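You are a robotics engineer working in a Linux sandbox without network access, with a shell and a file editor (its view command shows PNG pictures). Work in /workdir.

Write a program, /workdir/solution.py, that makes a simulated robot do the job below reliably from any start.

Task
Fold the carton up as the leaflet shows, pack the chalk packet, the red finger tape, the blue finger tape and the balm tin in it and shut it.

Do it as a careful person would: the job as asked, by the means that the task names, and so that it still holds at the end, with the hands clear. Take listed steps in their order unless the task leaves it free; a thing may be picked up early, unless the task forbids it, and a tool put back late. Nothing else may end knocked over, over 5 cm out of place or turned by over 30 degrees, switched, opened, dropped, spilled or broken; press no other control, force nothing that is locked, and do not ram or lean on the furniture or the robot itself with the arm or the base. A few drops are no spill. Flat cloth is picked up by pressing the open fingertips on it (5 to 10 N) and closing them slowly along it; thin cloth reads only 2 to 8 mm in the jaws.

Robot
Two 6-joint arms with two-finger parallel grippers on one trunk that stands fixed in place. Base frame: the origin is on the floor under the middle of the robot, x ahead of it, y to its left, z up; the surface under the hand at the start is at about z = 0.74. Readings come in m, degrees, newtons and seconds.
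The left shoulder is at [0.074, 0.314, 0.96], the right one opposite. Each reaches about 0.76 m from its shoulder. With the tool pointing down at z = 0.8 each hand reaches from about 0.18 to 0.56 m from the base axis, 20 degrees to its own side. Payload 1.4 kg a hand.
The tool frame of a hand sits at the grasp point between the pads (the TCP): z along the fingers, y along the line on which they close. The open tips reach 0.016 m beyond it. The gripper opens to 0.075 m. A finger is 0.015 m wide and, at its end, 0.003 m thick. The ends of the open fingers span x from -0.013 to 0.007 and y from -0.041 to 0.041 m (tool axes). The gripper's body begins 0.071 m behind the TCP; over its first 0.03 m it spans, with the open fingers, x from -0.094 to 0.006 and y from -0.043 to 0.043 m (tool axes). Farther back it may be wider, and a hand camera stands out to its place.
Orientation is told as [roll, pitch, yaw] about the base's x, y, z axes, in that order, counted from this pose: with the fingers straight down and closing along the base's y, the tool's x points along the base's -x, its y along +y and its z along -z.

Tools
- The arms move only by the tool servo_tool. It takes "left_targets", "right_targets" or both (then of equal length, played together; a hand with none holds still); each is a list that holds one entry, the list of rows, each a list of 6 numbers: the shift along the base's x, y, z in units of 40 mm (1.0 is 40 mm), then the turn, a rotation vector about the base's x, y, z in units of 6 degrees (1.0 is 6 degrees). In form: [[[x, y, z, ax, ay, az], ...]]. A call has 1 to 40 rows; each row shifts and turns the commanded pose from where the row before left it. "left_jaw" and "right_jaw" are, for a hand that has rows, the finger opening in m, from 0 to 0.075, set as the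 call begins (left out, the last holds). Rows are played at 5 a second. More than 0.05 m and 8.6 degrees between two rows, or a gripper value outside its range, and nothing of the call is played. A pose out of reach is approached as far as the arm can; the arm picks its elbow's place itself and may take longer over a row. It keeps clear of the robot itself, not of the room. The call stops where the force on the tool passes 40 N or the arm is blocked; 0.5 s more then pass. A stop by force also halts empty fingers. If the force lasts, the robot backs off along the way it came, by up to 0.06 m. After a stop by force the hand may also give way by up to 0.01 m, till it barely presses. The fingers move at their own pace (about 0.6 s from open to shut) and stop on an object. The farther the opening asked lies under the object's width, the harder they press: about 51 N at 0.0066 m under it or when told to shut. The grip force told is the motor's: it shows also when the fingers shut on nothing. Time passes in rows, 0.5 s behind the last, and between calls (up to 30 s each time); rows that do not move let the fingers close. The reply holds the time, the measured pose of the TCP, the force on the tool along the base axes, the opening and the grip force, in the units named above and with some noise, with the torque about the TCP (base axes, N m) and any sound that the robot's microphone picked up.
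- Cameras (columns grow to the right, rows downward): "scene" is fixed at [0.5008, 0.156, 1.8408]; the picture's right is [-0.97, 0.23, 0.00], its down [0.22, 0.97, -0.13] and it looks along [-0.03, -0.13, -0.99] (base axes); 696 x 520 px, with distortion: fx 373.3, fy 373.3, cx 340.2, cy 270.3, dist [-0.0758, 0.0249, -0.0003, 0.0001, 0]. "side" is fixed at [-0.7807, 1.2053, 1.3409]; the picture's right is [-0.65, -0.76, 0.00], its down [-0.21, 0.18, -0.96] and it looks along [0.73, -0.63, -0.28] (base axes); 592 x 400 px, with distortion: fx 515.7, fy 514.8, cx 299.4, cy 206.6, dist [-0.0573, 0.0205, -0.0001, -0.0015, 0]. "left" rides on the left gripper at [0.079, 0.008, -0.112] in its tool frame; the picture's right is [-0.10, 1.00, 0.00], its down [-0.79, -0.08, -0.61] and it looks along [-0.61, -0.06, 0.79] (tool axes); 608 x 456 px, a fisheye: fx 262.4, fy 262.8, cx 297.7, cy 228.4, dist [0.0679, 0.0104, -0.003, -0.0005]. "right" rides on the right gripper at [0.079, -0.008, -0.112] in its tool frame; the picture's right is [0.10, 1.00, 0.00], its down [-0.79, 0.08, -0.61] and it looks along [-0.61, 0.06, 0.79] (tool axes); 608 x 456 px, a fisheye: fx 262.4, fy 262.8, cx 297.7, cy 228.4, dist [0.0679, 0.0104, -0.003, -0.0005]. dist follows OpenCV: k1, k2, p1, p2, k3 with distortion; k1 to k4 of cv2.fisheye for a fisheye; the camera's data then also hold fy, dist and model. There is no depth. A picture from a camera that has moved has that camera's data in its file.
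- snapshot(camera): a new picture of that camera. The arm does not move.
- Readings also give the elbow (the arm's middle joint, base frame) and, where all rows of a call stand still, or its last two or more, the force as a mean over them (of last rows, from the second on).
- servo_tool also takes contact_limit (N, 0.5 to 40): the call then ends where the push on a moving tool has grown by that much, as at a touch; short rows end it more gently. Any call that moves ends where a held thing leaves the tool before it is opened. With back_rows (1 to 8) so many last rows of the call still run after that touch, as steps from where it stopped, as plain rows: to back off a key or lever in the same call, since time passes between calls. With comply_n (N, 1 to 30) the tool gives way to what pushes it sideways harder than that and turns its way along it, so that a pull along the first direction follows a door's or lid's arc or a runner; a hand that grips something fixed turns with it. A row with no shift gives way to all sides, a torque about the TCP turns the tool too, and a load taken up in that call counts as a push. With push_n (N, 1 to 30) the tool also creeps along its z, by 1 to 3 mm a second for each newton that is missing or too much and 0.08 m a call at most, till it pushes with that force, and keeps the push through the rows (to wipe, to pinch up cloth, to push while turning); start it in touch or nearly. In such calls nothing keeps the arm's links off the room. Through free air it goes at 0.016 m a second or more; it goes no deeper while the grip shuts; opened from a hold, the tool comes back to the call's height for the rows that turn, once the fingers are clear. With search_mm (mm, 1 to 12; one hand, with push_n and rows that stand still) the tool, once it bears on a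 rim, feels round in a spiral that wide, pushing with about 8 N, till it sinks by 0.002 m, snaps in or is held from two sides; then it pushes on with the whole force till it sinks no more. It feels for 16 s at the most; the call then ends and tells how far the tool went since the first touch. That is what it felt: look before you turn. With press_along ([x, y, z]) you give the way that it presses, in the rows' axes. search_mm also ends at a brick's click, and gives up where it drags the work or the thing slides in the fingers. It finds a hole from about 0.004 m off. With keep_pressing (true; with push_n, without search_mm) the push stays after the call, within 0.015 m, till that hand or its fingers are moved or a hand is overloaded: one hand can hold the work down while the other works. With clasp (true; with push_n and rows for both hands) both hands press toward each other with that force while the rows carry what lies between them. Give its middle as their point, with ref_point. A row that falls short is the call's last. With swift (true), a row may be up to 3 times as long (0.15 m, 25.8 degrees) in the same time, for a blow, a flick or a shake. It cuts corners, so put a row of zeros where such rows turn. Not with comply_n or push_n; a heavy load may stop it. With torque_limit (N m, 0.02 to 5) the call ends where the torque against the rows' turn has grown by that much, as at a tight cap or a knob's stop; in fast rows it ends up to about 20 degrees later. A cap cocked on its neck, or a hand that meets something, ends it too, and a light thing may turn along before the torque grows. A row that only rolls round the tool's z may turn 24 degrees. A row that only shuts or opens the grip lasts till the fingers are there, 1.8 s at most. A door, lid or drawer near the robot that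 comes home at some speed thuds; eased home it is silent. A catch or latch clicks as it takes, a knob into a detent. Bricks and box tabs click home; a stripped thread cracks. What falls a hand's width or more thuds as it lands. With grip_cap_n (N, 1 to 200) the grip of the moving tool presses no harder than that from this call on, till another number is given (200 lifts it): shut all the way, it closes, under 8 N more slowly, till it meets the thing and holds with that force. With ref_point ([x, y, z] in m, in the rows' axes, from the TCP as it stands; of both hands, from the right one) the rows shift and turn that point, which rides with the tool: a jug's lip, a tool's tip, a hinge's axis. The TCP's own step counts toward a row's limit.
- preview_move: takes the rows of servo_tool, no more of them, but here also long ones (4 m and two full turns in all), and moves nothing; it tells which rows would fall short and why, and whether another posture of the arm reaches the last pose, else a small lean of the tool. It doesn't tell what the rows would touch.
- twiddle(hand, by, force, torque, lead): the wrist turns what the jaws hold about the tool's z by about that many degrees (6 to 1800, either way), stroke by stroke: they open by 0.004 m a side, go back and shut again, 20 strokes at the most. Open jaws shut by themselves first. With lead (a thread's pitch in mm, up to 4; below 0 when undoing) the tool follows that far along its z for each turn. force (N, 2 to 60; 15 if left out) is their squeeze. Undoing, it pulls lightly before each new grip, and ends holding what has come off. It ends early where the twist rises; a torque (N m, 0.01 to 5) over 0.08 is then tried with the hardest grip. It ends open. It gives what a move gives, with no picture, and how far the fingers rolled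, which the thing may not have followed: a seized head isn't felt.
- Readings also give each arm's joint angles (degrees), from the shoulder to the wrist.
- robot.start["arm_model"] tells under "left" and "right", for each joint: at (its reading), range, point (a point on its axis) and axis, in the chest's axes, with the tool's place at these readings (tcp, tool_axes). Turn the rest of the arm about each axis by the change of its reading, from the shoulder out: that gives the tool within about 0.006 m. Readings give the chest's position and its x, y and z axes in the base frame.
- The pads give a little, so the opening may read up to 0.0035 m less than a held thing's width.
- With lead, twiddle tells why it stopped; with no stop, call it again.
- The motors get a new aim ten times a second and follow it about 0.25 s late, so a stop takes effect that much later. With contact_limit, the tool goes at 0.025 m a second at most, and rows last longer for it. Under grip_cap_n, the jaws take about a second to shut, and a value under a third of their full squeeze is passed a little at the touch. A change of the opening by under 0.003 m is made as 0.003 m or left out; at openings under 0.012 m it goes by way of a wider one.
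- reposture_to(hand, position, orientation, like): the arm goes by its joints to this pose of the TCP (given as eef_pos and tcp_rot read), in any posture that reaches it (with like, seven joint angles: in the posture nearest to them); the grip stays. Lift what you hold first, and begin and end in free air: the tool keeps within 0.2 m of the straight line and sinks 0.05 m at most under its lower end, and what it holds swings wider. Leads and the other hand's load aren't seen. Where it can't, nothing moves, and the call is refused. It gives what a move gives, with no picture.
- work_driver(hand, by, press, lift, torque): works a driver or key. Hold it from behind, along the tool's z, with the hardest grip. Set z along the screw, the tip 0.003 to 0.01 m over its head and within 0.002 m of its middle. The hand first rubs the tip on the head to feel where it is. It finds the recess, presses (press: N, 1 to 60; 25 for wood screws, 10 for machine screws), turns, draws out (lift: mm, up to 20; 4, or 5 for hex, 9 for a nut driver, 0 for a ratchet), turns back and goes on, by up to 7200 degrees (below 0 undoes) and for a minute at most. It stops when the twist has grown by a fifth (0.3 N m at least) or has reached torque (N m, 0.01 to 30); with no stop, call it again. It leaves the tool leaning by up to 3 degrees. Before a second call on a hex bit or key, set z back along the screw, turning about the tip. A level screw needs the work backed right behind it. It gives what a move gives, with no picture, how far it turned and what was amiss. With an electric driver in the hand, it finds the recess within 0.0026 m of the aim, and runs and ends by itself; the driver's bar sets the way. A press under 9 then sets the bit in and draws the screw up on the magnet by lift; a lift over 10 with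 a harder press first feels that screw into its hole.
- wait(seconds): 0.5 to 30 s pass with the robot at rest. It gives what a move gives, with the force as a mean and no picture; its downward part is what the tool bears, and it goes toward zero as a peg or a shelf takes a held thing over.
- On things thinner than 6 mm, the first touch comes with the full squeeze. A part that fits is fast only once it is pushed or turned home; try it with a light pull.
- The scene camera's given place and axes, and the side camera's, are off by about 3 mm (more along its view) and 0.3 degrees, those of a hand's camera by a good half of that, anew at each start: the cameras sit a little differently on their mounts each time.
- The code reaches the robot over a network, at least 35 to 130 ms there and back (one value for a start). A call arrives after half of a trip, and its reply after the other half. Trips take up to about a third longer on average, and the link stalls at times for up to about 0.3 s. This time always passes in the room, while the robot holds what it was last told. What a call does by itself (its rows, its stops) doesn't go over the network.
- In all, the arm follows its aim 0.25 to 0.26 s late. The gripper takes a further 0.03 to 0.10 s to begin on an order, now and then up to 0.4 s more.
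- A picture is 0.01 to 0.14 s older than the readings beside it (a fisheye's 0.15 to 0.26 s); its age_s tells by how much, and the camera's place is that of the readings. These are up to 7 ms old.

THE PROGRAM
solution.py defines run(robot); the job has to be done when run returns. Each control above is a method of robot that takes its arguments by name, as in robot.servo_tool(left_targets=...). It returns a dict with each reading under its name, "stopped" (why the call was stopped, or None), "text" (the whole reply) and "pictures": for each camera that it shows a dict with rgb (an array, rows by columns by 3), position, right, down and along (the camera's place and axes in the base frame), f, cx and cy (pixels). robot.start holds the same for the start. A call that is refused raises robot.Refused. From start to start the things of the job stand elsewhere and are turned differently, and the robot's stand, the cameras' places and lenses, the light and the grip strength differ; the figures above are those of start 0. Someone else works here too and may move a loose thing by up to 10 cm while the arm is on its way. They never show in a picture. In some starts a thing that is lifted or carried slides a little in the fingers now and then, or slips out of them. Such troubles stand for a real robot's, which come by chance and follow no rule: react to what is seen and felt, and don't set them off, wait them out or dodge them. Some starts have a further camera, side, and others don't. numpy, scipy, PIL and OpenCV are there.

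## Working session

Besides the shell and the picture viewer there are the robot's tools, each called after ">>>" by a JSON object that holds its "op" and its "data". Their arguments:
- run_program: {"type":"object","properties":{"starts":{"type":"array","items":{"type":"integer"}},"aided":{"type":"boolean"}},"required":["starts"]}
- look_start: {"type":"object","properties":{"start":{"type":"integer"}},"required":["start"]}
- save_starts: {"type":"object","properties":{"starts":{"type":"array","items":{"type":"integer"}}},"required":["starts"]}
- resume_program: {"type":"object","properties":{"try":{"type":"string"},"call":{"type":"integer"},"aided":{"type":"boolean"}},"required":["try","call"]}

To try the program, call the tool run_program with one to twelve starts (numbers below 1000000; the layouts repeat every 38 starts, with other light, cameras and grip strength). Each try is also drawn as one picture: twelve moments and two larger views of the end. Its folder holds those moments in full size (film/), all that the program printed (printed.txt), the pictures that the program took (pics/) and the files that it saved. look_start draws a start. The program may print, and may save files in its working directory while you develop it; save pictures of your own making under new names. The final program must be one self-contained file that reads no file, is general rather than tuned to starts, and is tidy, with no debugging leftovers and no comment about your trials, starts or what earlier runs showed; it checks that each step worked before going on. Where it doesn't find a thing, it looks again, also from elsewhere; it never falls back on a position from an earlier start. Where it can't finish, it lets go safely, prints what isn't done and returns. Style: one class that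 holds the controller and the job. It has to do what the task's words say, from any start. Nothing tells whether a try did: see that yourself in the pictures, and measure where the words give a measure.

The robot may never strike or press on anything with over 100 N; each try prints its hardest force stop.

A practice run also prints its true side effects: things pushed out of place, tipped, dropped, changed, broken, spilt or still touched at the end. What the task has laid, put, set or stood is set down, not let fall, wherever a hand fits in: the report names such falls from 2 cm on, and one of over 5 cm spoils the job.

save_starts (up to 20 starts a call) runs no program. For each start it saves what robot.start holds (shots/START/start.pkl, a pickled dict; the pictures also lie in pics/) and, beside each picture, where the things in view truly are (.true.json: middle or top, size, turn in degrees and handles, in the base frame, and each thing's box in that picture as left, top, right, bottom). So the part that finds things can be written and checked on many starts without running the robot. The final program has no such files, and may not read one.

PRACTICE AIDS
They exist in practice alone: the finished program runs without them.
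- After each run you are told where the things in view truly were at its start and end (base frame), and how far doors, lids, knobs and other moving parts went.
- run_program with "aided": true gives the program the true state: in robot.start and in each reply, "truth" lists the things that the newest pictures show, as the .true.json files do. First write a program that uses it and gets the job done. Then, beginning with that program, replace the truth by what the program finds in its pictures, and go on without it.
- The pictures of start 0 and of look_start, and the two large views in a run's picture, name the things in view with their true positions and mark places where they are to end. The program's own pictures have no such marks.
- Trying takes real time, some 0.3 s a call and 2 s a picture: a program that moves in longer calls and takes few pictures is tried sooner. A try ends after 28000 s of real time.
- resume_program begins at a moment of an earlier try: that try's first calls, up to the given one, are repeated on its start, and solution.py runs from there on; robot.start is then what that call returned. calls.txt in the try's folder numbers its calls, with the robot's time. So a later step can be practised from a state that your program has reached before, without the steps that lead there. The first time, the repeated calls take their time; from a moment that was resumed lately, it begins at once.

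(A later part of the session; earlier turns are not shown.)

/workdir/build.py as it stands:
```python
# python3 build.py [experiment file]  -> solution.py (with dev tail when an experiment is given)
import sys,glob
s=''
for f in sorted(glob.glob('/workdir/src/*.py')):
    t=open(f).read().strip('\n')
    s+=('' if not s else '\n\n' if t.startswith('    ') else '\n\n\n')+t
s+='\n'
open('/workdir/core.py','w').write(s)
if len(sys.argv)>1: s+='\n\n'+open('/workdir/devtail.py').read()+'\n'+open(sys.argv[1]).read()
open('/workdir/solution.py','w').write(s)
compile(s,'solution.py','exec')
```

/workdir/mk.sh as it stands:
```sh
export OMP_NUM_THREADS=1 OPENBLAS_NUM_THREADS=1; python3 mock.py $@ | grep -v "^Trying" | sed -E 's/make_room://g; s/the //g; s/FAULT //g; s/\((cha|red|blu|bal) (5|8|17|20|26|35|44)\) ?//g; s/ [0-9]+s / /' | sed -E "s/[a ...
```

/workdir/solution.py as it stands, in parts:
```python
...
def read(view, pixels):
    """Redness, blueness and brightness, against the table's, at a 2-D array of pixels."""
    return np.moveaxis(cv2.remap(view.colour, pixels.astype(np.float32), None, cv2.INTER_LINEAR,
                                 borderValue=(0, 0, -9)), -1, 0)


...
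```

```bash
cd /workdir; sed -i 's/def carry(s,name,take,put):/def carry(s,name,take,put,*a):/; s/super().carry(name,take,put); s.carrying=None/super().carry(name,take,put,*a); s.carrying=None/' mock.py && python3 build.py && cp solution.py good_156.py && (timeout 500 ./mk.sh 1 3 4 8 13 26 30 > mk1.txt 2>&1 &  timeout 500 ./mk.sh 2 5 9 11 19 22 37 > mk2.txt 2>&1; wait); cat mk1.txt mk2.txt
```

```text
1: (red 32) 
3: [sides 0.414] 
8: (cha 32) 
13: [sides 0.414] 
26: (cha 51) 
5: [sides 0.414] (blu 51) 
11: [sides 0.464] [e_lid 0.459] (blu 38) 
19: [sides 0.460] [e_lid 0.457] (turn) pack:room l [0.76 0.41 0.82] pack:table -0.007 (bal 48) 
22: (bal 32)
37: [sides 0.459] [e_lid 0.443] [e_lid 0.455] (blu 32) 
```

```bash
cd /workdir && python3 build.py && cmp solution.py good_156.py && echo same && wc -l solution.py && python3 -c "import ast;ast.parse(open('solution.py').read());print('ok')"
```

```text
same
1922 solution.py
ok
```

>>> {"op": "run_program", "data": {"starts": [320,321,322,323,324,325,326,327,328,329]}}

```text
start 320: the program ran to its end; ended at 1778 s after 1667 calls; force stops 2, the hardest at 40 N; side effects: none; picture: runs/157_start320/film.png
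truly, at the start (base frame, m): carton middle [0.422, 0.062, 0.741], turned 158.0 degrees; chalk packet middle [0.637, 0.392, 0.752], turned 83.0 degrees; carton inside top [0.421, 0.06, 0.743], turned 158.0 degrees; finger tape middle [0.535, 0.367, 0.75], turned 129.0 degrees; finger tape middle [0.649, -0.305, 0.75], turned -41.0 degrees; balm tin middle [0.514, -0.273, 0.75], turned -25.0 degrees; carton lid middle [0.343, -0.13, 0.741], turned to 0.0 degrees (shut 90.0, open 0.0); carton right lid wing middle [0.239, -0.091, 0.741], turned to 0.0 degrees (shut 90.0, open 0.0); carton back wall middle [0.382, -0.037, 0.741], turned to -0.0 degrees (shut 90.0, open 0.0); carton right back ear middle [0.27, 0.01, 0.741], turned to 0.0 degrees (shut 90.0, open 0.0); carton lid flap middle [0.306, -0.219, 0.741], turned to 0.0 degrees (shut 90.0, open 0.0); carton left lid wing middle [0.444, -0.175, 0.741], turned to 0.0 degrees (shut 90.0, open 0.0); carton right side middle [0.31, 0.108, 0.741], turned to 0.0 degrees (shut 90.0, open 0.0); carton right front ear middle [0.351, 0.207, 0.741], turned to -0.0 degrees (shut 90.0, open 0.0); carton left back ear middle [0.494, -0.082, 0.741], turned to 0.0 degrees (shut 90.0, open 0.0); carton front wall middle [0.462, 0.16, 0.741], turned to -0.0 degrees (shut 90.0, open 0.0)
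truly, at the end (base frame, m): carton middle [0.422, 0.075, 0.741], turned -178.0 degrees; chalk packet middle [0.38, 0.044, 0.755], turned 2.0 degrees; carton inside top [0.422, 0.074, 0.743], turned -178.0 degrees; finger tape middle [0.464, 0.046, 0.753], turned 33.0 degrees; finger tape middle [0.383, 0.119, 0.753], turned 47.0 degrees; balm tin middle [0.458, 0.107, 0.753], turned 50.0 degrees; carton right front ear middle [0.352, 0.152, 0.766], turned to 89.6 degrees (shut 90.0, open 0.0); carton wall top middle [0.42, 0.154, 0.79], turned to 93.0 degrees (shut 90.0, open 0.0); carton front wall middle [0.42, 0.157, 0.766], turned to 89.4 degrees (shut 90.0, open 0.0); carton inner wall middle [0.42, 0.15, 0.766], turned to 86.2 degrees (shut 90.0, open 0.0); carton lid flap middle [0.42, 0.145, 0.766], turned to 85.7 degrees (shut 90.0, open 0.0); carton left front ear middle [0.487, 0.156, 0.766], turned to 89.6 degrees (shut 90.0, open 0.0); carton right side middle [0.325, 0.073, 0.766], turned to 89.9 degrees (shut 90.0, open 0.0); carton right lid wing middle [0.33, 0.068, 0.77], turned to 90.7 degrees (shut 90.0, open 0.0); carton lid middle [0.422, 0.068, 0.788], turned to 94.0 degrees (shut 90.0, open 0.0); carton right back ear middle [0.355, -0.005, 0.766], turned to 89.4 degrees (shut 90.0, open 0.0)
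truly, parts that move: carton lid turns from 90 (shut) to 0 (open) degrees: 0 at the start, -1.9 to 94.6 on the way, 94 at the end; carton right lid wing turns from 90 (shut) to 0 (open) degrees: 0 at the start, 0 to 172 on the way, 90.7 at the end; carton back wall turns from 90 (shut) to 0 (open) degrees: -0 at the start, -0.1 to 90.5 on the way, 90.5 at the end; carton right back ear turns from 90 (shut) to 0 (open) degrees: 0 at the start, -69.8 to 162.7 on the way, 89.4 at the end; carton lid flap turns from 90 (shut) to 0 (open) degrees: 0 at the start, 0 to 112.3 on the way, 85.7 at the end; carton left lid wing turns from 90 (shut) to 0 (open) degrees: 0 at the start, 0 to 172 on the way, 92 at the end; carton right side turns from 90 (shut) to 0 (open) degrees: 0 at the start, 0 to 158.1 on the way, 89.9 at the end; carton right front ear turns from 90 (shut) to 0 (open) degrees: -0 at the start, -69.9 to 166 on the way, 89.6 at the end
Trying again: stopped in row 26 (left hand): the force on the tool passed its limit at 40 N (the readings are from after the stop); the commanded pose is now the measured one
Trying again: stopped in row 7 (right hand): the force on the tool passed its limit at 40 N (the readings are from after the stop); the commanded pose is now the measured one

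start 321: the program ran to its end; ended at 1720 s after 1551 calls; force stops 1, the hardest at 40 N; side effects: none; picture: runs/157_start321/film.png
truly, at the start (base frame, m): carton middle [0.364, 0.117, 0.741], turned -166.0 degrees; chalk packet middle [0.51, 0.485, 0.752], turned -128.0 degrees; carton inside top [0.364, 0.115, 0.743], turned -166.0 degrees; finger tape middle [0.435, 0.359, 0.75], turned 13.0 degrees; finger tape middle [0.651, -0.282, 0.75], turned -129.0 degrees; balm tin middle [0.56, -0.405, 0.75], turned 82.0 degrees; carton wall top middle [0.331, 0.247, 0.741], turned to -0.0 degrees (shut 90.0, open 0.0); carton inner wall middle [0.325, 0.273, 0.741], turned to -0.0 degrees (shut 90.0, open 0.0); carton front wall middle [0.338, 0.22, 0.741], turned to -0.0 degrees (shut 90.0, open 0.0); carton right front ear middle [0.22, 0.192, 0.741], turned to -0.0 degrees (shut 90.0, open 0.0); carton left front ear middle [0.455, 0.25, 0.741], turned to -0.0 degrees (shut 90.0, open 0.0); carton right side middle [0.246, 0.087, 0.741], turned to 0.0 degrees (shut 90.0, open 0.0); carton left side middle [0.481, 0.146, 0.741], turned to 0.0 degrees (shut 90.0, open 0.0); carton back wall middle [0.39, 0.014, 0.741], turned to -0.0 degrees (shut 90.0, open 0.0); carton right back ear middle [0.272, -0.015, 0.741], turned to 0.0 degrees (shut 90.0, open 0.0); carton left back ear middle [0.507, 0.044, 0.741], turned to 0.0 degrees (shut 90.0, open 0.0)
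truly, at the end (base frame, m): carton middle [0.407, 0.062, 0.741], turned 178.0 degrees; chalk packet middle [0.362, 0.033, 0.755], turned 178.0 degrees; carton inside top [0.407, 0.06, 0.743], turned 178.0 degrees; finger tape middle [0.447, 0.026, 0.753], turned -71.0 degrees; finger tape middle [0.372, 0.103, 0.753], turned -47.0 degrees; balm tin middle [0.45, 0.095, 0.753], turned -178.0 degrees; carton wall top middle [0.41, 0.14, 0.79], turned to 92.9 degrees (shut 90.0, open 0.0); carton front wall middle [0.41, 0.143, 0.766], turned to 89.4 degrees (shut 90.0, open 0.0); carton inner wall middle [0.41, 0.136, 0.766], turned to 86.2 degrees (shut 90.0, open 0.0); carton lid flap middle [0.41, 0.132, 0.765], turned to 85.4 degrees (shut 90.0, open 0.0); carton left front ear middle [0.477, 0.137, 0.766], turned to 89.6 degrees (shut 90.0, open 0.0); carton right side middle [0.31, 0.066, 0.766], turned to 90.4 degrees (shut 90.0, open 0.0); carton right lid wing middle [0.315, 0.061, 0.769], turned to 90.5 degrees (shut 90.0, open 0.0); carton lid middle [0.406, 0.055, 0.788], turned to 94.3 degrees (shut 90.0, open 0.0); carton back wall middle [0.403, -0.021, 0.766], turned to 87.5 degrees (shut 90.0, open 0.0); carton left lid wing middle [0.496, 0.053, 0.769], turned to 96.5 degrees (shut 90.0, open 0.0)
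truly, parts that move: carton wall top turns from 90 (shut) to 0 (open) degrees: -0 at the start, -0 to 98.7 on the way, 92.9 at the end; carton inner wall turns from 90 (shut) to 0 (open) degrees: -0 at the start, -0.2 to 110.1 on the way, 86.2 at the end; carton front wall turns from 90 (shut) to 0 (open) degrees: -0 at the start, -0.1 to 91.4 on the way, 89.4 at the end; carton right front ear turns from 90 (shut) to 0 (open) degrees: -0 at the start, -71.1 to 165.4 on the way, 89.6 at the end; carton left front ear turns from 90 (shut) to 0 (open) degrees: -0 at the start, -25.2 to 165.9 on the way, 89.6 at the end; carton right side turns from 90 (shut) to 0 (open) degrees: 0 at the start, 0 to 158.5 on the way, 90.4 at the end; carton left side turns from 90 (shut) to 0 (open) degrees: 0 at the start, 0 to 145.1 on the way, 89.8 at the end; carton back wall turns from 90 (shut) to 0 (open) degrees: -0 at the start, -0.1 to 90.5 on the way, 87.5 at the end
Trying again: stopped in row 27 (left hand): the force on the tool passed its limit at 40 N (the readings are from after the stop); the commanded pose is now the measured one

start 322: the program ran to its end; ended at 1704 s after 1592 calls; force stops 0; side effects: none; picture: runs/157_start322/film.png
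truly, at the start (base frame, m): carton middle [0.411, 0.151, 0.741], turned -176.0 degrees; chalk packet middle [0.515, 0.543, 0.752], turned -8.0 degrees; carton inside top [0.411, 0.15, 0.743], turned -176.0 degrees; finger tape middle [0.373, 0.423, 0.75], turned -40.0 degrees; finger tape middle [0.668, -0.253, 0.75], turned -11.0 degrees; balm tin middle [0.565, -0.215, 0.75], turned -141.0 degrees; carton right lid wing middle [0.313, -0.066, 0.741], turned to 0.0 degrees (shut 90.0, open 0.0); carton lid middle [0.424, -0.055, 0.741], turned to 0.0 degrees (shut 90.0, open 0.0); carton front wall middle [0.404, 0.258, 0.741], turned to -0.0 degrees (shut 90.0, open 0.0); carton wall top middle [0.402, 0.285, 0.741], turned to -0.0 degrees (shut 90.0, open 0.0); carton right back ear middle [0.297, 0.038, 0.741], turned to 0.0 degrees (shut 90.0, open 0.0); carton right front ear middle [0.283, 0.251, 0.741], turned to -0.0 degrees (shut 90.0, open 0.0); carton inner wall middle [0.4, 0.313, 0.741], turned to -0.0 degrees (shut 90.0, open 0.0); carton lid flap middle [0.43, -0.152, 0.741], turned to 0.0 degrees (shut 90.0, open 0.0); carton back wall middle [0.417, 0.045, 0.741], turned to -0.0 degrees (shut 90.0, open 0.0); carton right side middle [0.29, 0.144, 0.741], turned to 0.0 degrees (shut 90.0, open 0.0)
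truly, at the end (base frame, m): carton middle [0.417, 0.064, 0.741], turned 179.0 degrees; chalk packet middle [0.377, 0.035, 0.755], turned -1.0 degrees; carton inside top [0.417, 0.062, 0.743], turned 179.0 degrees; finger tape middle [0.459, 0.035, 0.753], turned -153.0 degrees; finger tape middle [0.376, 0.105, 0.753], turned 74.0 degrees; balm tin middle [0.454, 0.1, 0.753], turned -176.0 degrees; carton right front ear middle [0.351, 0.144, 0.766], turned to 89.6 degrees (shut 90.0, open 0.0); carton wall top middle [0.419, 0.142, 0.79], turned to 93.9 degrees (shut 90.0, open 0.0); carton front wall middle [0.419, 0.145, 0.766], turned to 89.4 degrees (shut 90.0, open 0.0); carton inner wall middle [0.419, 0.138, 0.766], turned to 85.3 degrees (shut 90.0, open 0.0); carton lid flap middle [0.418, 0.134, 0.764], turned to 84.8 degrees (shut 90.0, open 0.0); carton right side middle [0.32, 0.066, 0.766], turned to 90.3 degrees (shut 90.0, open 0.0); carton right lid wing middle [0.325, 0.061, 0.768], turned to 90.5 degrees (shut 90.0, open 0.0); carton left front ear middle [0.486, 0.14, 0.766], turned to 89.6 degrees (shut 90.0, open 0.0); carton lid middle [0.416, 0.057, 0.787], turned to 94.9 degrees (shut 90.0, open 0.0); carton right back ear middle [0.346, -0.013, 0.766], turned to 89.5 degrees (shut 90.0, open 0.0)
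truly, parts that move: carton right lid wing turns from 90 (shut) to 0 (open) degrees: 0 at the start, 0 to 172 on the way, 90.5 at the end; carton lid turns from 90 (shut) to 0 (open) degrees: 0 at the start, -7.8 to 94.9 on the way, 94.9 at the end; carton front wall turns from 90 (shut) to 0 (open) degrees: -0 at the start, -0.1 to 91.1 on the way, 89.4 at the end; carton wall top turns from 90 (shut) to 0 (open) degrees: -0 at the start, -0 to 98 on the way, 93.9 at the end; carton right back ear turns from 90 (shut) to 0 (open) degrees: 0 at the start, -68.1 to 169.8 on the way, 89.5 at the end; carton right front ear turns from 90 (shut) to 0 (open) degrees: -0 at the start, -68.1 to 167 on the way, 89.6 at the end; carton inner wall turns from 90 (shut) to 0 (open) degrees: -0 at the start, -0 to 109.1 on the way, 85.3 at the end; carton lid flap turns from 90 (shut) to 0 (open) degrees: 0 at the start, 0 to 110.8 on the way, 84.8 at the end

start 323: the program ran to its end; ended at 1927 s after 1837 calls; force stops 1, the hardest at 40 N; side effects: none; picture: runs/157_start323/film.png
truly, at the start (base frame, m): carton middle [0.522, 0.134, 0.741], turned 148.0 degrees; chalk packet middle [0.736, 0.405, 0.752], turned -78.0 degrees; carton inside top [0.521, 0.133, 0.743], turned 148.0 degrees; finger tape middle [0.445, 0.372, 0.75], turned -85.0 degrees; finger tape middle [0.502, -0.229, 0.75], turned -83.0 degrees; balm tin middle [0.742, -0.264, 0.75], turned 109.0 degrees; carton right lid wing middle [0.316, 0.016, 0.741], turned to 0.0 degrees (shut 90.0, open 0.0); carton lid flap middle [0.36, -0.123, 0.741], turned to 0.0 degrees (shut 90.0, open 0.0); carton lid middle [0.411, -0.041, 0.741], turned to -0.0 degrees (shut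 90.0, open 0.0); carton right side middle [0.42, 0.199, 0.741], turned to 0.0 degrees (shut 90.0, open 0.0); carton right back ear middle [0.363, 0.109, 0.741], turned to 0.0 degrees (shut 90.0, open 0.0); carton right front ear middle [0.477, 0.29, 0.741], turned to -0.0 degrees (shut 90.0, open 0.0); carton back wall middle [0.465, 0.044, 0.741], turned to -0.0 degrees (shut 90.0, open 0.0); carton left lid wing middle [0.504, -0.103, 0.741], turned to 0.0 degrees (shut 90.0, open 0.0); carton front wall middle [0.579, 0.224, 0.741], turned to -0.0 degrees (shut 90.0, open 0.0); carton wall top middle [0.594, 0.248, 0.741], turned to -0.0 degrees (shut 90.0, open 0.0)
truly, at the end (base frame, m): carton middle [0.42, 0.061, 0.741], turned 179.0 degrees; chalk packet middle [0.378, 0.032, 0.755], turned 179.0 degrees; carton inside top [0.42, 0.059, 0.743], turned 179.0 degrees; finger tape middle [0.463, 0.028, 0.753], turned 172.0 degrees; finger tape middle [0.377, 0.103, 0.753], turned -1.0 degrees; balm tin middle [0.456, 0.096, 0.753], turned -166.0 degrees; carton right front ear middle [0.354, 0.14, 0.765], turned to 89.6 degrees (shut 90.0, open 0.0); carton wall top middle [0.421, 0.139, 0.791], turned to 89.0 degrees (shut 90.0, open 0.0); carton front wall middle [0.421, 0.143, 0.766], turned to 89.4 degrees (shut 90.0, open 0.0); carton inner wall middle [0.421, 0.136, 0.767], turned to 90.2 degrees (shut 90.0, open 0.0); carton lid flap middle [0.421, 0.131, 0.766], turned to 85.6 degrees (shut 90.0, open 0.0); carton right side middle [0.324, 0.062, 0.766], turned to 91.1 degrees (shut 90.0, open 0.0); carton left front ear middle [0.488, 0.138, 0.766], turned to 89.6 degrees (shut 90.0, open 0.0); carton right lid wing middle [0.328, 0.058, 0.769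], turned to 90.2 degrees (shut 90.0, open 0.0); carton lid middle [0.42, 0.054, 0.788], turned to 94.1 degrees (shut 90.0, open 0.0); carton right back ear middle [0.35, -0.017, 0.765], turned to 89.5 degrees (shut 90.0, open 0.0)
truly, parts that move: carton right lid wing turns from 90 (shut) to 0 (open) degrees: 0 at the start, 0 to 172 on the way, 90.2 at the end; carton lid flap turns from 90 (shut) to 0 (open) degrees: 0 at the start, 0 to 112 on the way, 85.6 at the end; carton lid turns from 90 (shut) to 0 (open) degrees: -0 at the start, -4.6 to 94.9 on the way, 94.1 at the end; carton right side turns from 90 (shut) to 0 (open) degrees: 0 at the start, 0 to 159.1 on the way, 91.1 at the end; carton right back ear turns from 90 (shut) to 0 (open) degrees: 0 at the start, -73.2 to 164.1 on the way, 89.5 at the end; carton right front ear turns from 90 (shut) to 0 (open) degrees: -0 at the start, -73.2 to 166.6 on the way, 89.6 at the end; carton back wall turns from 90 (shut) to 0 (open) degrees: -0 at the start, -0.4 to 90.5 on the way, 87.5 at the end; carton left lid wing turns from 90 (shut) to 0 (open) degrees: 0 at the start, 0 to 172 on the way, 93.2 at the end
Trying again: stopped in row 4 (left hand): the force on the tool passed its limit at 40 N (the readings are from after the stop); the commanded pose is now the measured one

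start 324: the program ran to its end; ended at 1704 s after 1594 calls; force stops 1, the hardest at 40 N; side effects: none; picture: runs/157_start324/film.png
truly, at the start (base frame, m): carton middle [0.471, 0.107, 0.741], turned -12.0 degrees; chalk packet middle [0.651, 0.482, 0.752], turned -173.0 degrees; carton inside top [0.472, 0.108, 0.743], turned -12.0 degrees; finger tape middle [0.517, 0.515, 0.75], turned 69.0 degrees; finger tape middle [0.535, -0.327, 0.75], turned -97.0 degrees; balm tin middle [0.503, -0.155, 0.75], turned 89.0 degrees; carton left back ear middle [0.375, 0.235, 0.741], turned to 0.0 degrees (shut 90.0, open 0.0); carton left lid wing middle [0.407, 0.335, 0.741], turned to 0.0 degrees (shut 90.0, open 0.0); carton left side middle [0.353, 0.132, 0.741], turned to 0.0 degrees (shut 90.0, open 0.0); carton back wall middle [0.494, 0.21, 0.741], turned to -0.0 degrees (shut 90.0, open 0.0); carton left front ear middle [0.33, 0.027, 0.741], turned to -0.0 degrees (shut 90.0, open 0.0); carton lid middle [0.515, 0.309, 0.741], turned to 0.0 degrees (shut 90.0, open 0.0); carton inner wall middle [0.437, -0.051, 0.741], turned to 0.0 degrees (shut 90.0, open 0.0); carton wall top middle [0.443, -0.025, 0.741], turned to -0.0 degrees (shut 90.0, open 0.0); carton front wall middle [0.449, 0.003, 0.741], turned to -0.0 degrees (shut 90.0, open 0.0); carton lid flap middle [0.535, 0.404, 0.741], turned to 0.0 degrees (shut 90.0, open 0.0)
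truly, at the end (base frame, m): carton middle [0.41, -0.046, 0.741], turned 0.0 degrees; chalk packet middle [0.368, -0.076, 0.755], turned 178.0 degrees; carton inside top [0.41, -0.044, 0.743], turned 0.0 degrees; finger tape middle [0.458, -0.078, 0.753], turned -46.0 degrees; finger tape middle [0.371, -0.011, 0.753], turned -74.0 degrees; balm tin middle [0.448, -0.015, 0.753], turned 162.0 degrees; carton left front ear middle [0.343, -0.124, 0.766], turned to 89.6 degrees (shut 90.0, open 0.0); carton wall top middle [0.41, -0.125, 0.791], turned to 89.1 degrees (shut 90.0, open 0.0); carton front wall middle [0.41, -0.128, 0.766], turned to 89.4 degrees (shut 90.0, open 0.0); carton inner wall middle [0.41, -0.121, 0.767], turned to 90.2 degrees (shut 90.0, open 0.0); carton lid flap middle [0.41, -0.116, 0.764], turned to 84.6 degrees (shut 90.0, open 0.0); carton right front ear middle [0.477, -0.125, 0.766], turned to 89.6 degrees (shut 90.0, open 0.0); carton left side middle [0.314, -0.046, 0.766], turned to 90.7 degrees (shut 90.0, open 0.0); carton left lid wing middle [0.319, -0.041, 0.768], turned to 91.0 degrees (shut 90.0, open 0.0); carton left back ear middle [0.342, 0.033, 0.766], turned to 89.5 degrees (shut 90.0, open 0.0); carton lid middle [0.41, -0.039, 0.787], turned to 94.9 degrees (shut 90.0, open 0.0)
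truly, parts that move: carton left back ear turns from 90 (shut) to 0 (open) degrees: 0 at the start, -74.1 to 164.2 on the way, 89.5 at the end; carton left lid wing turns from 90 (shut) to 0 (open) degrees: 0 at the start, 0 to 172 on the way, 91 at the end; carton left side turns from 90 (shut) to 0 (open) degrees: 0 at the start, 0 to 159.4 on the way, 90.7 at the end; carton back wall turns from 90 (shut) to 0 (open) degrees: -0 at the start, -0.1 to 90.5 on the way, 87.6 at the end; carton left front ear turns from 90 (shut) to 0 (open) degrees: -0 at the start, -74.1 to 162.9 on the way, 89.6 at the end; carton lid turns from 90 (shut) to 0 (open) degrees: 0 at the start, -2.1 to 94.9 on the way, 94.9 at the end; carton inner wall turns from 90 (shut) to 0 (open) degrees: 0 at the start, -0.1 to 109.5 on the way, 90.2 at the end; carton wall top turns from 90 (shut) to 0 (open) degrees: -0 at the start, -0.1 to 98 on the way, 89.1 at the end
Trying again: the work is too near for the left hand
Trying again: stopped in row 27 (right hand): the force on the tool passed its limit at 40 N (the readings are from after the stop); the commanded pose is now the measured one

start 325: the program ran to its end; ended at 1688 s after 1647 calls; force stops 0; side effects: none; picture: runs/157_start325/film.png
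truly, at the start (base frame, m): carton middle [0.351, -0.013, 0.741], turned 150.0 degrees; chalk packet middle [0.57, 0.334, 0.752], turned -167.0 degrees; carton inside top [0.35, -0.014, 0.743], turned 150.0 degrees; finger tape middle [0.414, 0.241, 0.75], turned 179.0 degrees; finger tape middle [0.435, -0.447, 0.75], turned 76.0 degrees; balm tin middle [0.489, -0.331, 0.75], turned -42.0 degrees; carton right front ear middle [0.299, 0.14, 0.741], turned to -0.0 degrees (shut 90.0, open 0.0); carton right side middle [0.246, 0.047, 0.741], turned to 0.0 degrees (shut 90.0, open 0.0); carton front wall middle [0.404, 0.079, 0.741], turned to -0.0 degrees (shut 90.0, open 0.0); carton wall top middle [0.418, 0.103, 0.741], turned to -0.0 degrees (shut 90.0, open 0.0); carton lid middle [0.248, -0.193, 0.741], turned to -0.0 degrees (shut 90.0, open 0.0); carton inner wall middle [0.431, 0.127, 0.741], turned to -0.0 degrees (shut 90.0, open 0.0); carton back wall middle [0.298, -0.105, 0.741], turned to -0.0 degrees (shut 90.0, open 0.0); carton left lid wing middle [0.342, -0.251, 0.741], turned to 0.0 degrees (shut 90.0, open 0.0); carton left back ear middle [0.403, -0.165, 0.741], turned to 0.0 degrees (shut 90.0, open 0.0); carton right lid wing middle [0.15, -0.14, 0.741], turned to 0.0 degrees (shut 90.0, open 0.0)
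truly, at the end (base frame, m): carton middle [0.417, 0.06, 0.741], turned 177.0 degrees; chalk packet middle [0.368, 0.035, 0.755], turned 177.0 degrees; carton inside top [0.417, 0.059, 0.743], turned 177.0 degrees; finger tape middle [0.38, 0.104, 0.753], turned -175.0 degrees; carton right front ear middle [0.354, 0.143, 0.766], turned to 89.6 degrees (shut 90.0, open 0.0); carton wall top middle [0.421, 0.139, 0.79], turned to 93.9 degrees (shut 90.0, open 0.0); carton front wall middle [0.422, 0.142, 0.766], turned to 89.4 degrees (shut 90.0, open 0.0); carton inner wall middle [0.421, 0.135, 0.766], turned to 85.2 degrees (shut 90.0, open 0.0); carton lid flap middle [0.421, 0.13, 0.764], turned to 84.8 degrees (shut 90.0, open 0.0); carton right side middle [0.32, 0.066, 0.766], turned to 90.4 degrees (shut 90.0, open 0.0); carton right lid wing middle [0.325, 0.061, 0.768], turned to 90.3 degrees (shut 90.0, open 0.0); carton left front ear middle [0.489, 0.135, 0.766], turned to 89.6 degrees (shut 90.0, open 0.0); carton lid middle [0.416, 0.053, 0.787], turned to 94.9 degrees (shut 90.0, open 0.0); carton right back ear middle [0.343, -0.014, 0.766], turned to 89.5 degrees (shut 90.0, open 0.0); carton back wall middle [0.412, -0.022, 0.766], turned to 87.6 degrees (shut 90.0, open 0.0); carton left lid wing middle [0.507, 0.05, 0.768], turned to 94.3 degrees (shut 90.0, open 0.0)
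truly, parts that move: carton right front ear turns from 90 (shut) to 0 (open) degrees: -0 at the start, -71.3 to 161.8 on the way, 89.6 at the end; carton right side turns from 90 (shut) to 0 (open) degrees: 0 at the start, 0 to 158.5 on the way, 90.4 at the end; carton front wall turns from 90 (shut) to 0 (open) degrees: -0 at the start, -0.1 to 90.9 on the way, 89.4 at the end; carton wall top turns from 90 (shut) to 0 (open) degrees: -0 at the start, -0 to 98.7 on the way, 93.9 at the end; carton lid turns from 90 (shut) to 0 (open) degrees: -0 at the start, -2.1 to 94.9 on the way, 94.9 at the end; carton inner wall turns from 90 (shut) to 0 (open) degrees: -0 at the start, -0.1 to 108.8 on the way, 85.2 at the end; carton back wall turns from 90 (shut) to 0 (open) degrees: -0 at the start, -0.1 to 90.5 on the way, 87.6 at the end; carton left lid wing turns from 90 (shut) to 0 (open) degrees: 0 at the start, 0 to 172 on the way, 94.3 at the end

start 326: the program ran to its end; ended at 2080 s after 2027 calls; force stops 0; side effects: none; picture: runs/157_start326/film.png
truly, at the start (base frame, m): carton middle [0.446, -0.018, 0.741], turned 168.0 degrees; chalk packet middle [0.375, 0.365, 0.752], turned 114.0 degrees; carton inside top [0.446, -0.02, 0.743], turned 168.0 degrees; finger tape middle [0.585, 0.295, 0.75], turned -139.0 degrees; finger tape middle [0.6, -0.28, 0.75], turned 64.0 degrees; balm tin middle [0.668, -0.381, 0.75], turned -23.0 degrees; carton right front ear middle [0.351, 0.113, 0.741], turned to -0.0 degrees (shut 90.0, open 0.0); carton right side middle [0.328, 0.008, 0.741], turned to 0.0 degrees (shut 90.0, open 0.0); carton lid flap middle [0.381, -0.315, 0.741], turned to 0.0 degrees (shut 90.0, open 0.0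); carton front wall middle [0.469, 0.086, 0.741], turned to -0.0 degrees (shut 90.0, open 0.0); carton wall top middle [0.475, 0.113, 0.741], turned to -0.0 degrees (shut 90.0, open 0.0); carton inner wall middle [0.481, 0.14, 0.741], turned to -0.0 degrees (shut 90.0, open 0.0); carton right back ear middle [0.305, -0.095, 0.741], turned to 0.0 degrees (shut 90.0, open 0.0); carton right lid wing middle [0.292, -0.2, 0.741], turned to 0.0 degrees (shut 90.0, open 0.0); carton lid middle [0.401, -0.22, 0.741], turned to 0.0 degrees (shut 90.0, open 0.0); carton back wall middle [0.423, -0.122, 0.741], turned to -0.0 degrees (shut 90.0, open 0.0)
truly, at the end (base frame, m): carton middle [0.41, 0.056, 0.741], turned 178.0 degrees; chalk packet middle [0.366, 0.025, 0.755], turned 178.0 degrees; carton inside top [0.41, 0.054, 0.743], turned 178.0 degrees; finger tape middle [0.453, 0.021, 0.753], turned 130.0 degrees; finger tape middle [0.372, 0.098, 0.753], turned 150.0 degrees; balm tin middle [0.539, -0.075, 0.765], turned 32.0 degrees; carton lid flap middle [0.401, -0.199, 0.871], turned to 49.6 degrees (shut 90.0, open 0.0); carton right lid wing middle [0.312, -0.12, 0.827], turned to 90.5 degrees (shut 90.0, open 0.0); carton right front ear middle [0.346, 0.136, 0.766], turned to 89.6 degrees (shut 90.0, open 0.0); carton lid middle [0.403, -0.131, 0.81], turned to -1.5 degrees (shut 90.0, open 0.0); carton wall top middle [0.413, 0.134, 0.791], turned to 89.5 degrees (shut 90.0, open 0.0); carton front wall middle [0.413, 0.137, 0.766], turned to 89.4 degrees (shut 90.0, open 0.0); carton inner wall middle [0.413, 0.13, 0.766], turned to 89.7 degrees (shut 90.0, open 0.0); carton left lid wing middle [0.494, -0.127, 0.827], turned to 93.5 degrees (shut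 90.0, open 0.0); carton right side middle [0.314, 0.059, 0.766], turned to 90.3 degrees (shut 90.0, open 0.0); carton left front ear middle [0.48, 0.131, 0.766], turned to 89.6 degrees (shut 90.0, open 0.0)
truly, parts that move: carton right front ear turns from 90 (shut) to 0 (open) degrees: -0 at the start, -71.3 to 166 on the way, 89.6 at the end; carton right side turns from 90 (shut) to 0 (open) degrees: 0 at the start, 0 to 158.5 on the way, 90.3 at the end; carton lid flap turns from 90 (shut) to 0 (open) degrees: 0 at the start, 0 to 104.3 on the way, 49.6 at the end; carton front wall turns from 90 (shut) to 0 (open) degrees: -0 at the start, -0.4 to 90.7 on the way, 89.4 at the end; carton wall top turns from 90 (shut) to 0 (open) degrees: -0 at the start, -0 to 97.7 on the way, 89.5 at the end; carton inner wall turns from 90 (shut) to 0 (open) degrees: -0 at the start, -0 to 109.8 on the way, 89.7 at the end; carton right back ear turns from 90 (shut) to 0 (open) degrees: 0 at the start, -71.3 to 169.6 on the way, 91.4 at the end; carton right lid wing turns from 90 (shut) to 0 (open) degrees: 0 at the start, 0 to 172 on the way, 90.5 at the end
Trying again: the balm tin is nowhere to be seen
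Trying again: the balm tin is nowhere to be seen
Trying again: the balm tin is nowhere to be seen
Trying again: the balm tin is nowhere to be seen
Trying again: the balm tin is nowhere to be seen
Trying again: the balm tin is nowhere to be seen
Trying again: the balm tin is nowhere to be seen
Trying again: the balm tin is nowhere to be seen
Gave up: the balm tin does not get into the carton. Not done: packing; shutting the lid

start 327: the program ran to its end; ended at 1601 s after 1533 calls; force stops 0; side effects: none; picture: runs/157_start327/film.png
truly, at the start (base frame, m): carton middle [0.348, 0.058, 0.741], turned -174.0 degrees; chalk packet middle [0.317, 0.348, 0.752], turned -179.0 degrees; carton inside top [0.348, 0.057, 0.743], turned -174.0 degrees; finger tape middle [0.357, 0.425, 0.75], turned -7.0 degrees; finger tape middle [0.62, -0.343, 0.75], turned 4.0 degrees; balm tin middle [0.534, -0.228, 0.75], turned 34.0 degrees; carton inner wall middle [0.332, 0.219, 0.741], turned to -0.0 degrees (shut 90.0, open 0.0); carton wall top middle [0.335, 0.192, 0.741], turned to -0.0 degrees (shut 90.0, open 0.0); carton front wall middle [0.338, 0.164, 0.741], turned to -0.0 degrees (shut 90.0, open 0.0); carton left front ear middle [0.458, 0.177, 0.741], turned to -0.0 degrees (shut 90.0, open 0.0); carton right front ear middle [0.217, 0.153, 0.741], turned to -0.0 degrees (shut 90.0, open 0.0); carton right back ear middle [0.238, -0.059, 0.741], turned to 0.0 degrees (shut 90.0, open 0.0); carton right lid wing middle [0.259, -0.162, 0.741], turned to 0.0 degrees (shut 90.0, open 0.0); carton back wall middle [0.359, -0.047, 0.741], turned to -0.0 degrees (shut 90.0, open 0.0); carton lid middle [0.369, -0.148, 0.741], turned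 to 0.0 degrees (shut 90.0, open 0.0); carton right side middle [0.228, 0.046, 0.741], turned to 0.0 degrees (shut 90.0, open 0.0)
truly, at the end (base frame, m): carton middle [0.423, 0.067, 0.741], turned 178.0 degrees; chalk packet middle [0.384, 0.042, 0.755], turned 178.0 degrees; carton inside top [0.423, 0.065, 0.743], turned 178.0 degrees; finger tape middle [0.469, 0.038, 0.753], turned -128.0 degrees; finger tape middle [0.382, 0.111, 0.753], turned 98.0 degrees; balm tin middle [0.459, 0.1, 0.753], turned 121.0 degrees; carton right front ear middle [0.359, 0.148, 0.766], turned to 89.6 degrees (shut 90.0, open 0.0); carton wall top middle [0.427, 0.145, 0.79], turned to 91.5 degrees (shut 90.0, open 0.0); carton front wall middle [0.427, 0.148, 0.766], turned to 89.4 degrees (shut 90.0, open 0.0); carton inner wall middle [0.426, 0.141, 0.766], turned to 87.6 degrees (shut 90.0, open 0.0); carton lid flap middle [0.426, 0.137, 0.764], turned to 84.9 degrees (shut 90.0, open 0.0); carton right side middle [0.327, 0.07, 0.766], turned to 90.1 degrees (shut 90.0, open 0.0); carton right lid wing middle [0.331, 0.066, 0.768], turned to 90.8 degrees (shut 90.0, open 0.0); carton left front ear middle [0.494, 0.142, 0.766], turned to 89.6 degrees (shut 90.0, open 0.0); carton lid middle [0.423, 0.059, 0.787], turned to 94.8 degrees (shut 90.0, open 0.0); carton right back ear middle [0.351, -0.009, 0.766], turned to 89.4 degrees (shut 90.0, open 0.0)
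truly, parts that move: carton inner wall turns from 90 (shut) to 0 (open) degrees: -0 at the start, -0.1 to 109.6 on the way, 87.6 at the end; carton wall top turns from 90 (shut) to 0 (open) degrees: -0 at the start, -0.1 to 97.7 on the way, 91.5 at the end; carton front wall turns from 90 (shut) to 0 (open) degrees: -0 at the start, -0.1 to 90.8 on the way, 89.4 at the end; carton left front ear turns from 90 (shut) to 0 (open) degrees: -0 at the start, -35.6 to 165.4 on the way, 89.6 at the end; carton right front ear turns from 90 (shut) to 0 (open) degrees: -0 at the start, -69.5 to 164 on the way, 89.6 at the end; carton right back ear turns from 90 (shut) to 0 (open) degrees: 0 at the start, -69.5 to 163.2 on the way, 89.4 at the end; carton right lid wing turns from 90 (shut) to 0 (open) degrees: 0 at the start, 0 to 172 on the way, 90.8 at the end; carton back wall turns from 90 (shut) to 0 (open) degrees: -0 at the start, -0.1 to 90.5 on the way, 87.6 at the end

start 328: the program ran to its end; ended at 1572 s after 1457 calls; force stops 0; side effects: none; picture: runs/157_start328/film.png
truly, at the start (base frame, m): carton middle [0.333, 0.1, 0.741], turned -179.0 degrees; chalk packet middle [0.382, 0.35, 0.752], turned -148.0 degrees; carton inside top [0.333, 0.098, 0.743], turned -179.0 degrees; finger tape middle [0.49, 0.451, 0.75], turned -66.0 degrees; finger tape middle [0.413, -0.399, 0.75], turned 1.0 degrees; balm tin middle [0.432, -0.286, 0.75], turned 71.0 degrees; carton inner wall middle [0.331, 0.261, 0.741], turned to -0.0 degrees (shut 90.0, open 0.0); carton wall top middle [0.331, 0.234, 0.741], turned to -0.0 degrees (shut 90.0, open 0.0); carton front wall middle [0.331, 0.206, 0.741], turned to -0.0 degrees (shut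 90.0, open 0.0); carton right lid wing middle [0.225, -0.112, 0.741], turned to 0.0 degrees (shut 90.0, open 0.0); carton right back ear middle [0.213, -0.008, 0.741], turned to 0.0 degrees (shut 90.0, open 0.0); carton lid middle [0.336, -0.108, 0.741], turned to 0.0 degrees (shut 90.0, open 0.0); carton back wall middle [0.334, -0.007, 0.741], turned to -0.0 degrees (shut 90.0, open 0.0); carton left front ear middle [0.452, 0.209, 0.741], turned to -0.0 degrees (shut 90.0, open 0.0); carton right front ear middle [0.21, 0.205, 0.741], turned to -0.0 degrees (shut 90.0, open 0.0); carton lid flap middle [0.337, -0.204, 0.741], turned to 0.0 degrees (shut 90.0, open 0.0)
truly, at the end (base frame, m): carton middle [0.399, 0.074, 0.741], turned 178.0 degrees; chalk packet middle [0.359, 0.046, 0.755], turned 178.0 degrees; carton inside top [0.399, 0.072, 0.743], turned 178.0 degrees; finger tape middle [0.441, 0.046, 0.753], turned -176.0 degrees; finger tape middle [0.359, 0.116, 0.753], turned 105.0 degrees; balm tin middle [0.436, 0.107, 0.753], turned 155.0 degrees; carton right front ear middle [0.335, 0.154, 0.766], turned to 89.6 degrees (shut 90.0, open 0.0); carton wall top middle [0.402, 0.152, 0.79], turned to 92.0 degrees (shut 90.0, open 0.0); carton front wall middle [0.402, 0.156, 0.766], turned to 89.4 degrees (shut 90.0, open 0.0); carton inner wall middle [0.402, 0.148, 0.766], turned to 87.2 degrees (shut 90.0, open 0.0); carton lid flap middle [0.402, 0.144, 0.767], turned to 85.8 degrees (shut 90.0, open 0.0); carton right side middle [0.303, 0.077, 0.766], turned to 90.1 degrees (shut 90.0, open 0.0); carton left front ear middle [0.469, 0.15, 0.766], turned to 89.6 degrees (shut 90.0, open 0.0); carton right lid wing middle [0.307, 0.073, 0.77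], turned to 90.6 degrees (shut 90.0, open 0.0); carton lid middle [0.399, 0.067, 0.789], turned to 93.8 degrees (shut 90.0, open 0.0); carton left lid wing middle [0.49, 0.066, 0.77], turned to 94.7 degrees (shut 90.0, open 0.0)
truly, parts that move: carton inner wall turns from 90 (shut) to 0 (open) degrees: -0 at the start, -0.3 to 109.5 on the way, 87.2 at the end; carton wall top turns from 90 (shut) to 0 (open) degrees: -0 at the start, -0 to 97.9 on the way, 92 at the end; carton front wall turns from 90 (shut) to 0 (open) degrees: -0 at the start, -0.1 to 90.9 on the way, 89.4 at the end; carton right lid wing turns from 90 (shut) to 0 (open) degrees: 0 at the start, 0 to 172 on the way, 90.6 at the end; carton right back ear turns from 90 (shut) to 0 (open) degrees: 0 at the start, -70.6 to 163.1 on the way, 89.5 at the end; carton lid turns from 90 (shut) to 0 (open) degrees: 0 at the start, -2.6 to 94.9 on the way, 93.8 at the end; carton back wall turns from 90 (shut) to 0 (open) degrees: -0 at the start, -0.1 to 90.5 on the way, 87.5 at the end; carton left front ear turns from 90 (shut) to 0 (open) degrees: -0 at the start, -38.3 to 166.7 on the way, 89.6 at the end

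start 329: the program ran to its end; ended at 1501 s after 1490 calls; force stops 0; side effects: none; picture: runs/157_start329/film.png
truly, at the start (base frame, m): carton middle [0.31, 0.086, 0.741], turned -171.0 degrees; chalk packet middle [0.311, 0.481, 0.752], turned 165.0 degrees; carton inside top [0.311, 0.084, 0.743], turned -171.0 degrees; finger tape middle [0.362, 0.327, 0.75], turned 11.0 degrees; finger tape middle [0.583, -0.337, 0.75], turned 72.0 degrees; balm tin middle [0.403, -0.349, 0.75], turned 33.0 degrees; carton front wall middle [0.294, 0.191, 0.741], turned to -0.0 degrees (shut 90.0, open 0.0); carton wall top middle [0.29, 0.219, 0.741], turned to -0.0 degrees (shut 90.0, open 0.0); carton inner wall middle [0.286, 0.246, 0.741], turned to 0.0 degrees (shut 90.0, open 0.0); carton right front ear middle [0.175, 0.174, 0.741], turned to -0.0 degrees (shut 90.0, open 0.0); carton left front ear middle [0.414, 0.211, 0.741], turned to -0.0 degrees (shut 90.0, open 0.0); carton right side middle [0.191, 0.068, 0.741], turned to 0.0 degrees (shut 90.0, open 0.0); carton lid flap middle [0.357, -0.214, 0.741], turned to 0.0 degrees (shut 90.0, open 0.0); carton left side middle [0.43, 0.104, 0.741], turned to 0.0 degrees (shut 90.0, open 0.0); carton back wall middle [0.327, -0.019, 0.741], turned to -0.0 degrees (shut 90.0, open 0.0); carton right back ear middle [0.207, -0.037, 0.741], turned to 0.0 degrees (shut 90.0, open 0.0)
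truly, at the end (base frame, m): carton middle [0.378, 0.074, 0.741], turned 179.0 degrees; chalk packet middle [0.34, 0.047, 0.755], turned 180.0 degrees; carton inside top [0.378, 0.072, 0.743], turned 179.0 degrees; finger tape middle [0.423, 0.045, 0.753], turned -86.0 degrees; finger tape middle [0.335, 0.111, 0.753], turned 164.0 degrees; balm tin middle [0.419, 0.107, 0.753], turned 128.0 degrees; carton right front ear middle [0.312, 0.153, 0.766], turned to 89.6 degrees (shut 90.0, open 0.0); carton wall top middle [0.379, 0.152, 0.791], turned to 89.2 degrees (shut 90.0, open 0.0); carton front wall middle [0.379, 0.155, 0.766], turned to 89.4 degrees (shut 90.0, open 0.0); carton inner wall middle [0.379, 0.148, 0.767], turned to 90.0 degrees (shut 90.0, open 0.0); carton lid flap middle [0.379, 0.144, 0.767], turned to 86.0 degrees (shut 90.0, open 0.0); carton left front ear middle [0.447, 0.151, 0.766], turned to 89.6 degrees (shut 90.0, open 0.0); carton right side middle [0.282, 0.075, 0.766], turned to 89.7 degrees (shut 90.0, open 0.0); carton right lid wing middle [0.286, 0.07, 0.77], turned to 89.9 degrees (shut 90.0, open 0.0); carton lid middle [0.378, 0.066, 0.789], turned to 93.7 degrees (shut 90.0, open 0.0); carton left lid wing middle [0.469, 0.068, 0.77], turned to 92.7 degrees (shut 90.0, open 0.0)
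truly, parts that move: carton front wall turns from 90 (shut) to 0 (open) degrees: -0 at the start, -0.1 to 90.7 on the way, 89.4 at the end; carton wall top turns from 90 (shut) to 0 (open) degrees: -0 at the start, -0 to 97.7 on the way, 89.2 at the end; carton inner wall turns from 90 (shut) to 0 (open) degrees: 0 at the start, -0.1 to 110.6 on the way, 90 at the end; carton right front ear turns from 90 (shut) to 0 (open) degrees: -0 at the start, -69.7 to 165.3 on the way, 89.6 at the end; carton left front ear turns from 90 (shut) to 0 (open) degrees: -0 at the start, -39 to 171.7 on the way, 89.6 at the end; carton right side turns from 90 (shut) to 0 (open) degrees: 0 at the start, 0 to 158 on the way, 89.7 at the end; carton lid flap turns from 90 (shut) to 0 (open) degrees: 0 at the start, 0 to 113.1 on the way, 86 at the end; carton left side turns from 90 (shut) to 0 (open) degrees: 0 at the start, 0 to 149.2 on the way, 90 at the end
```

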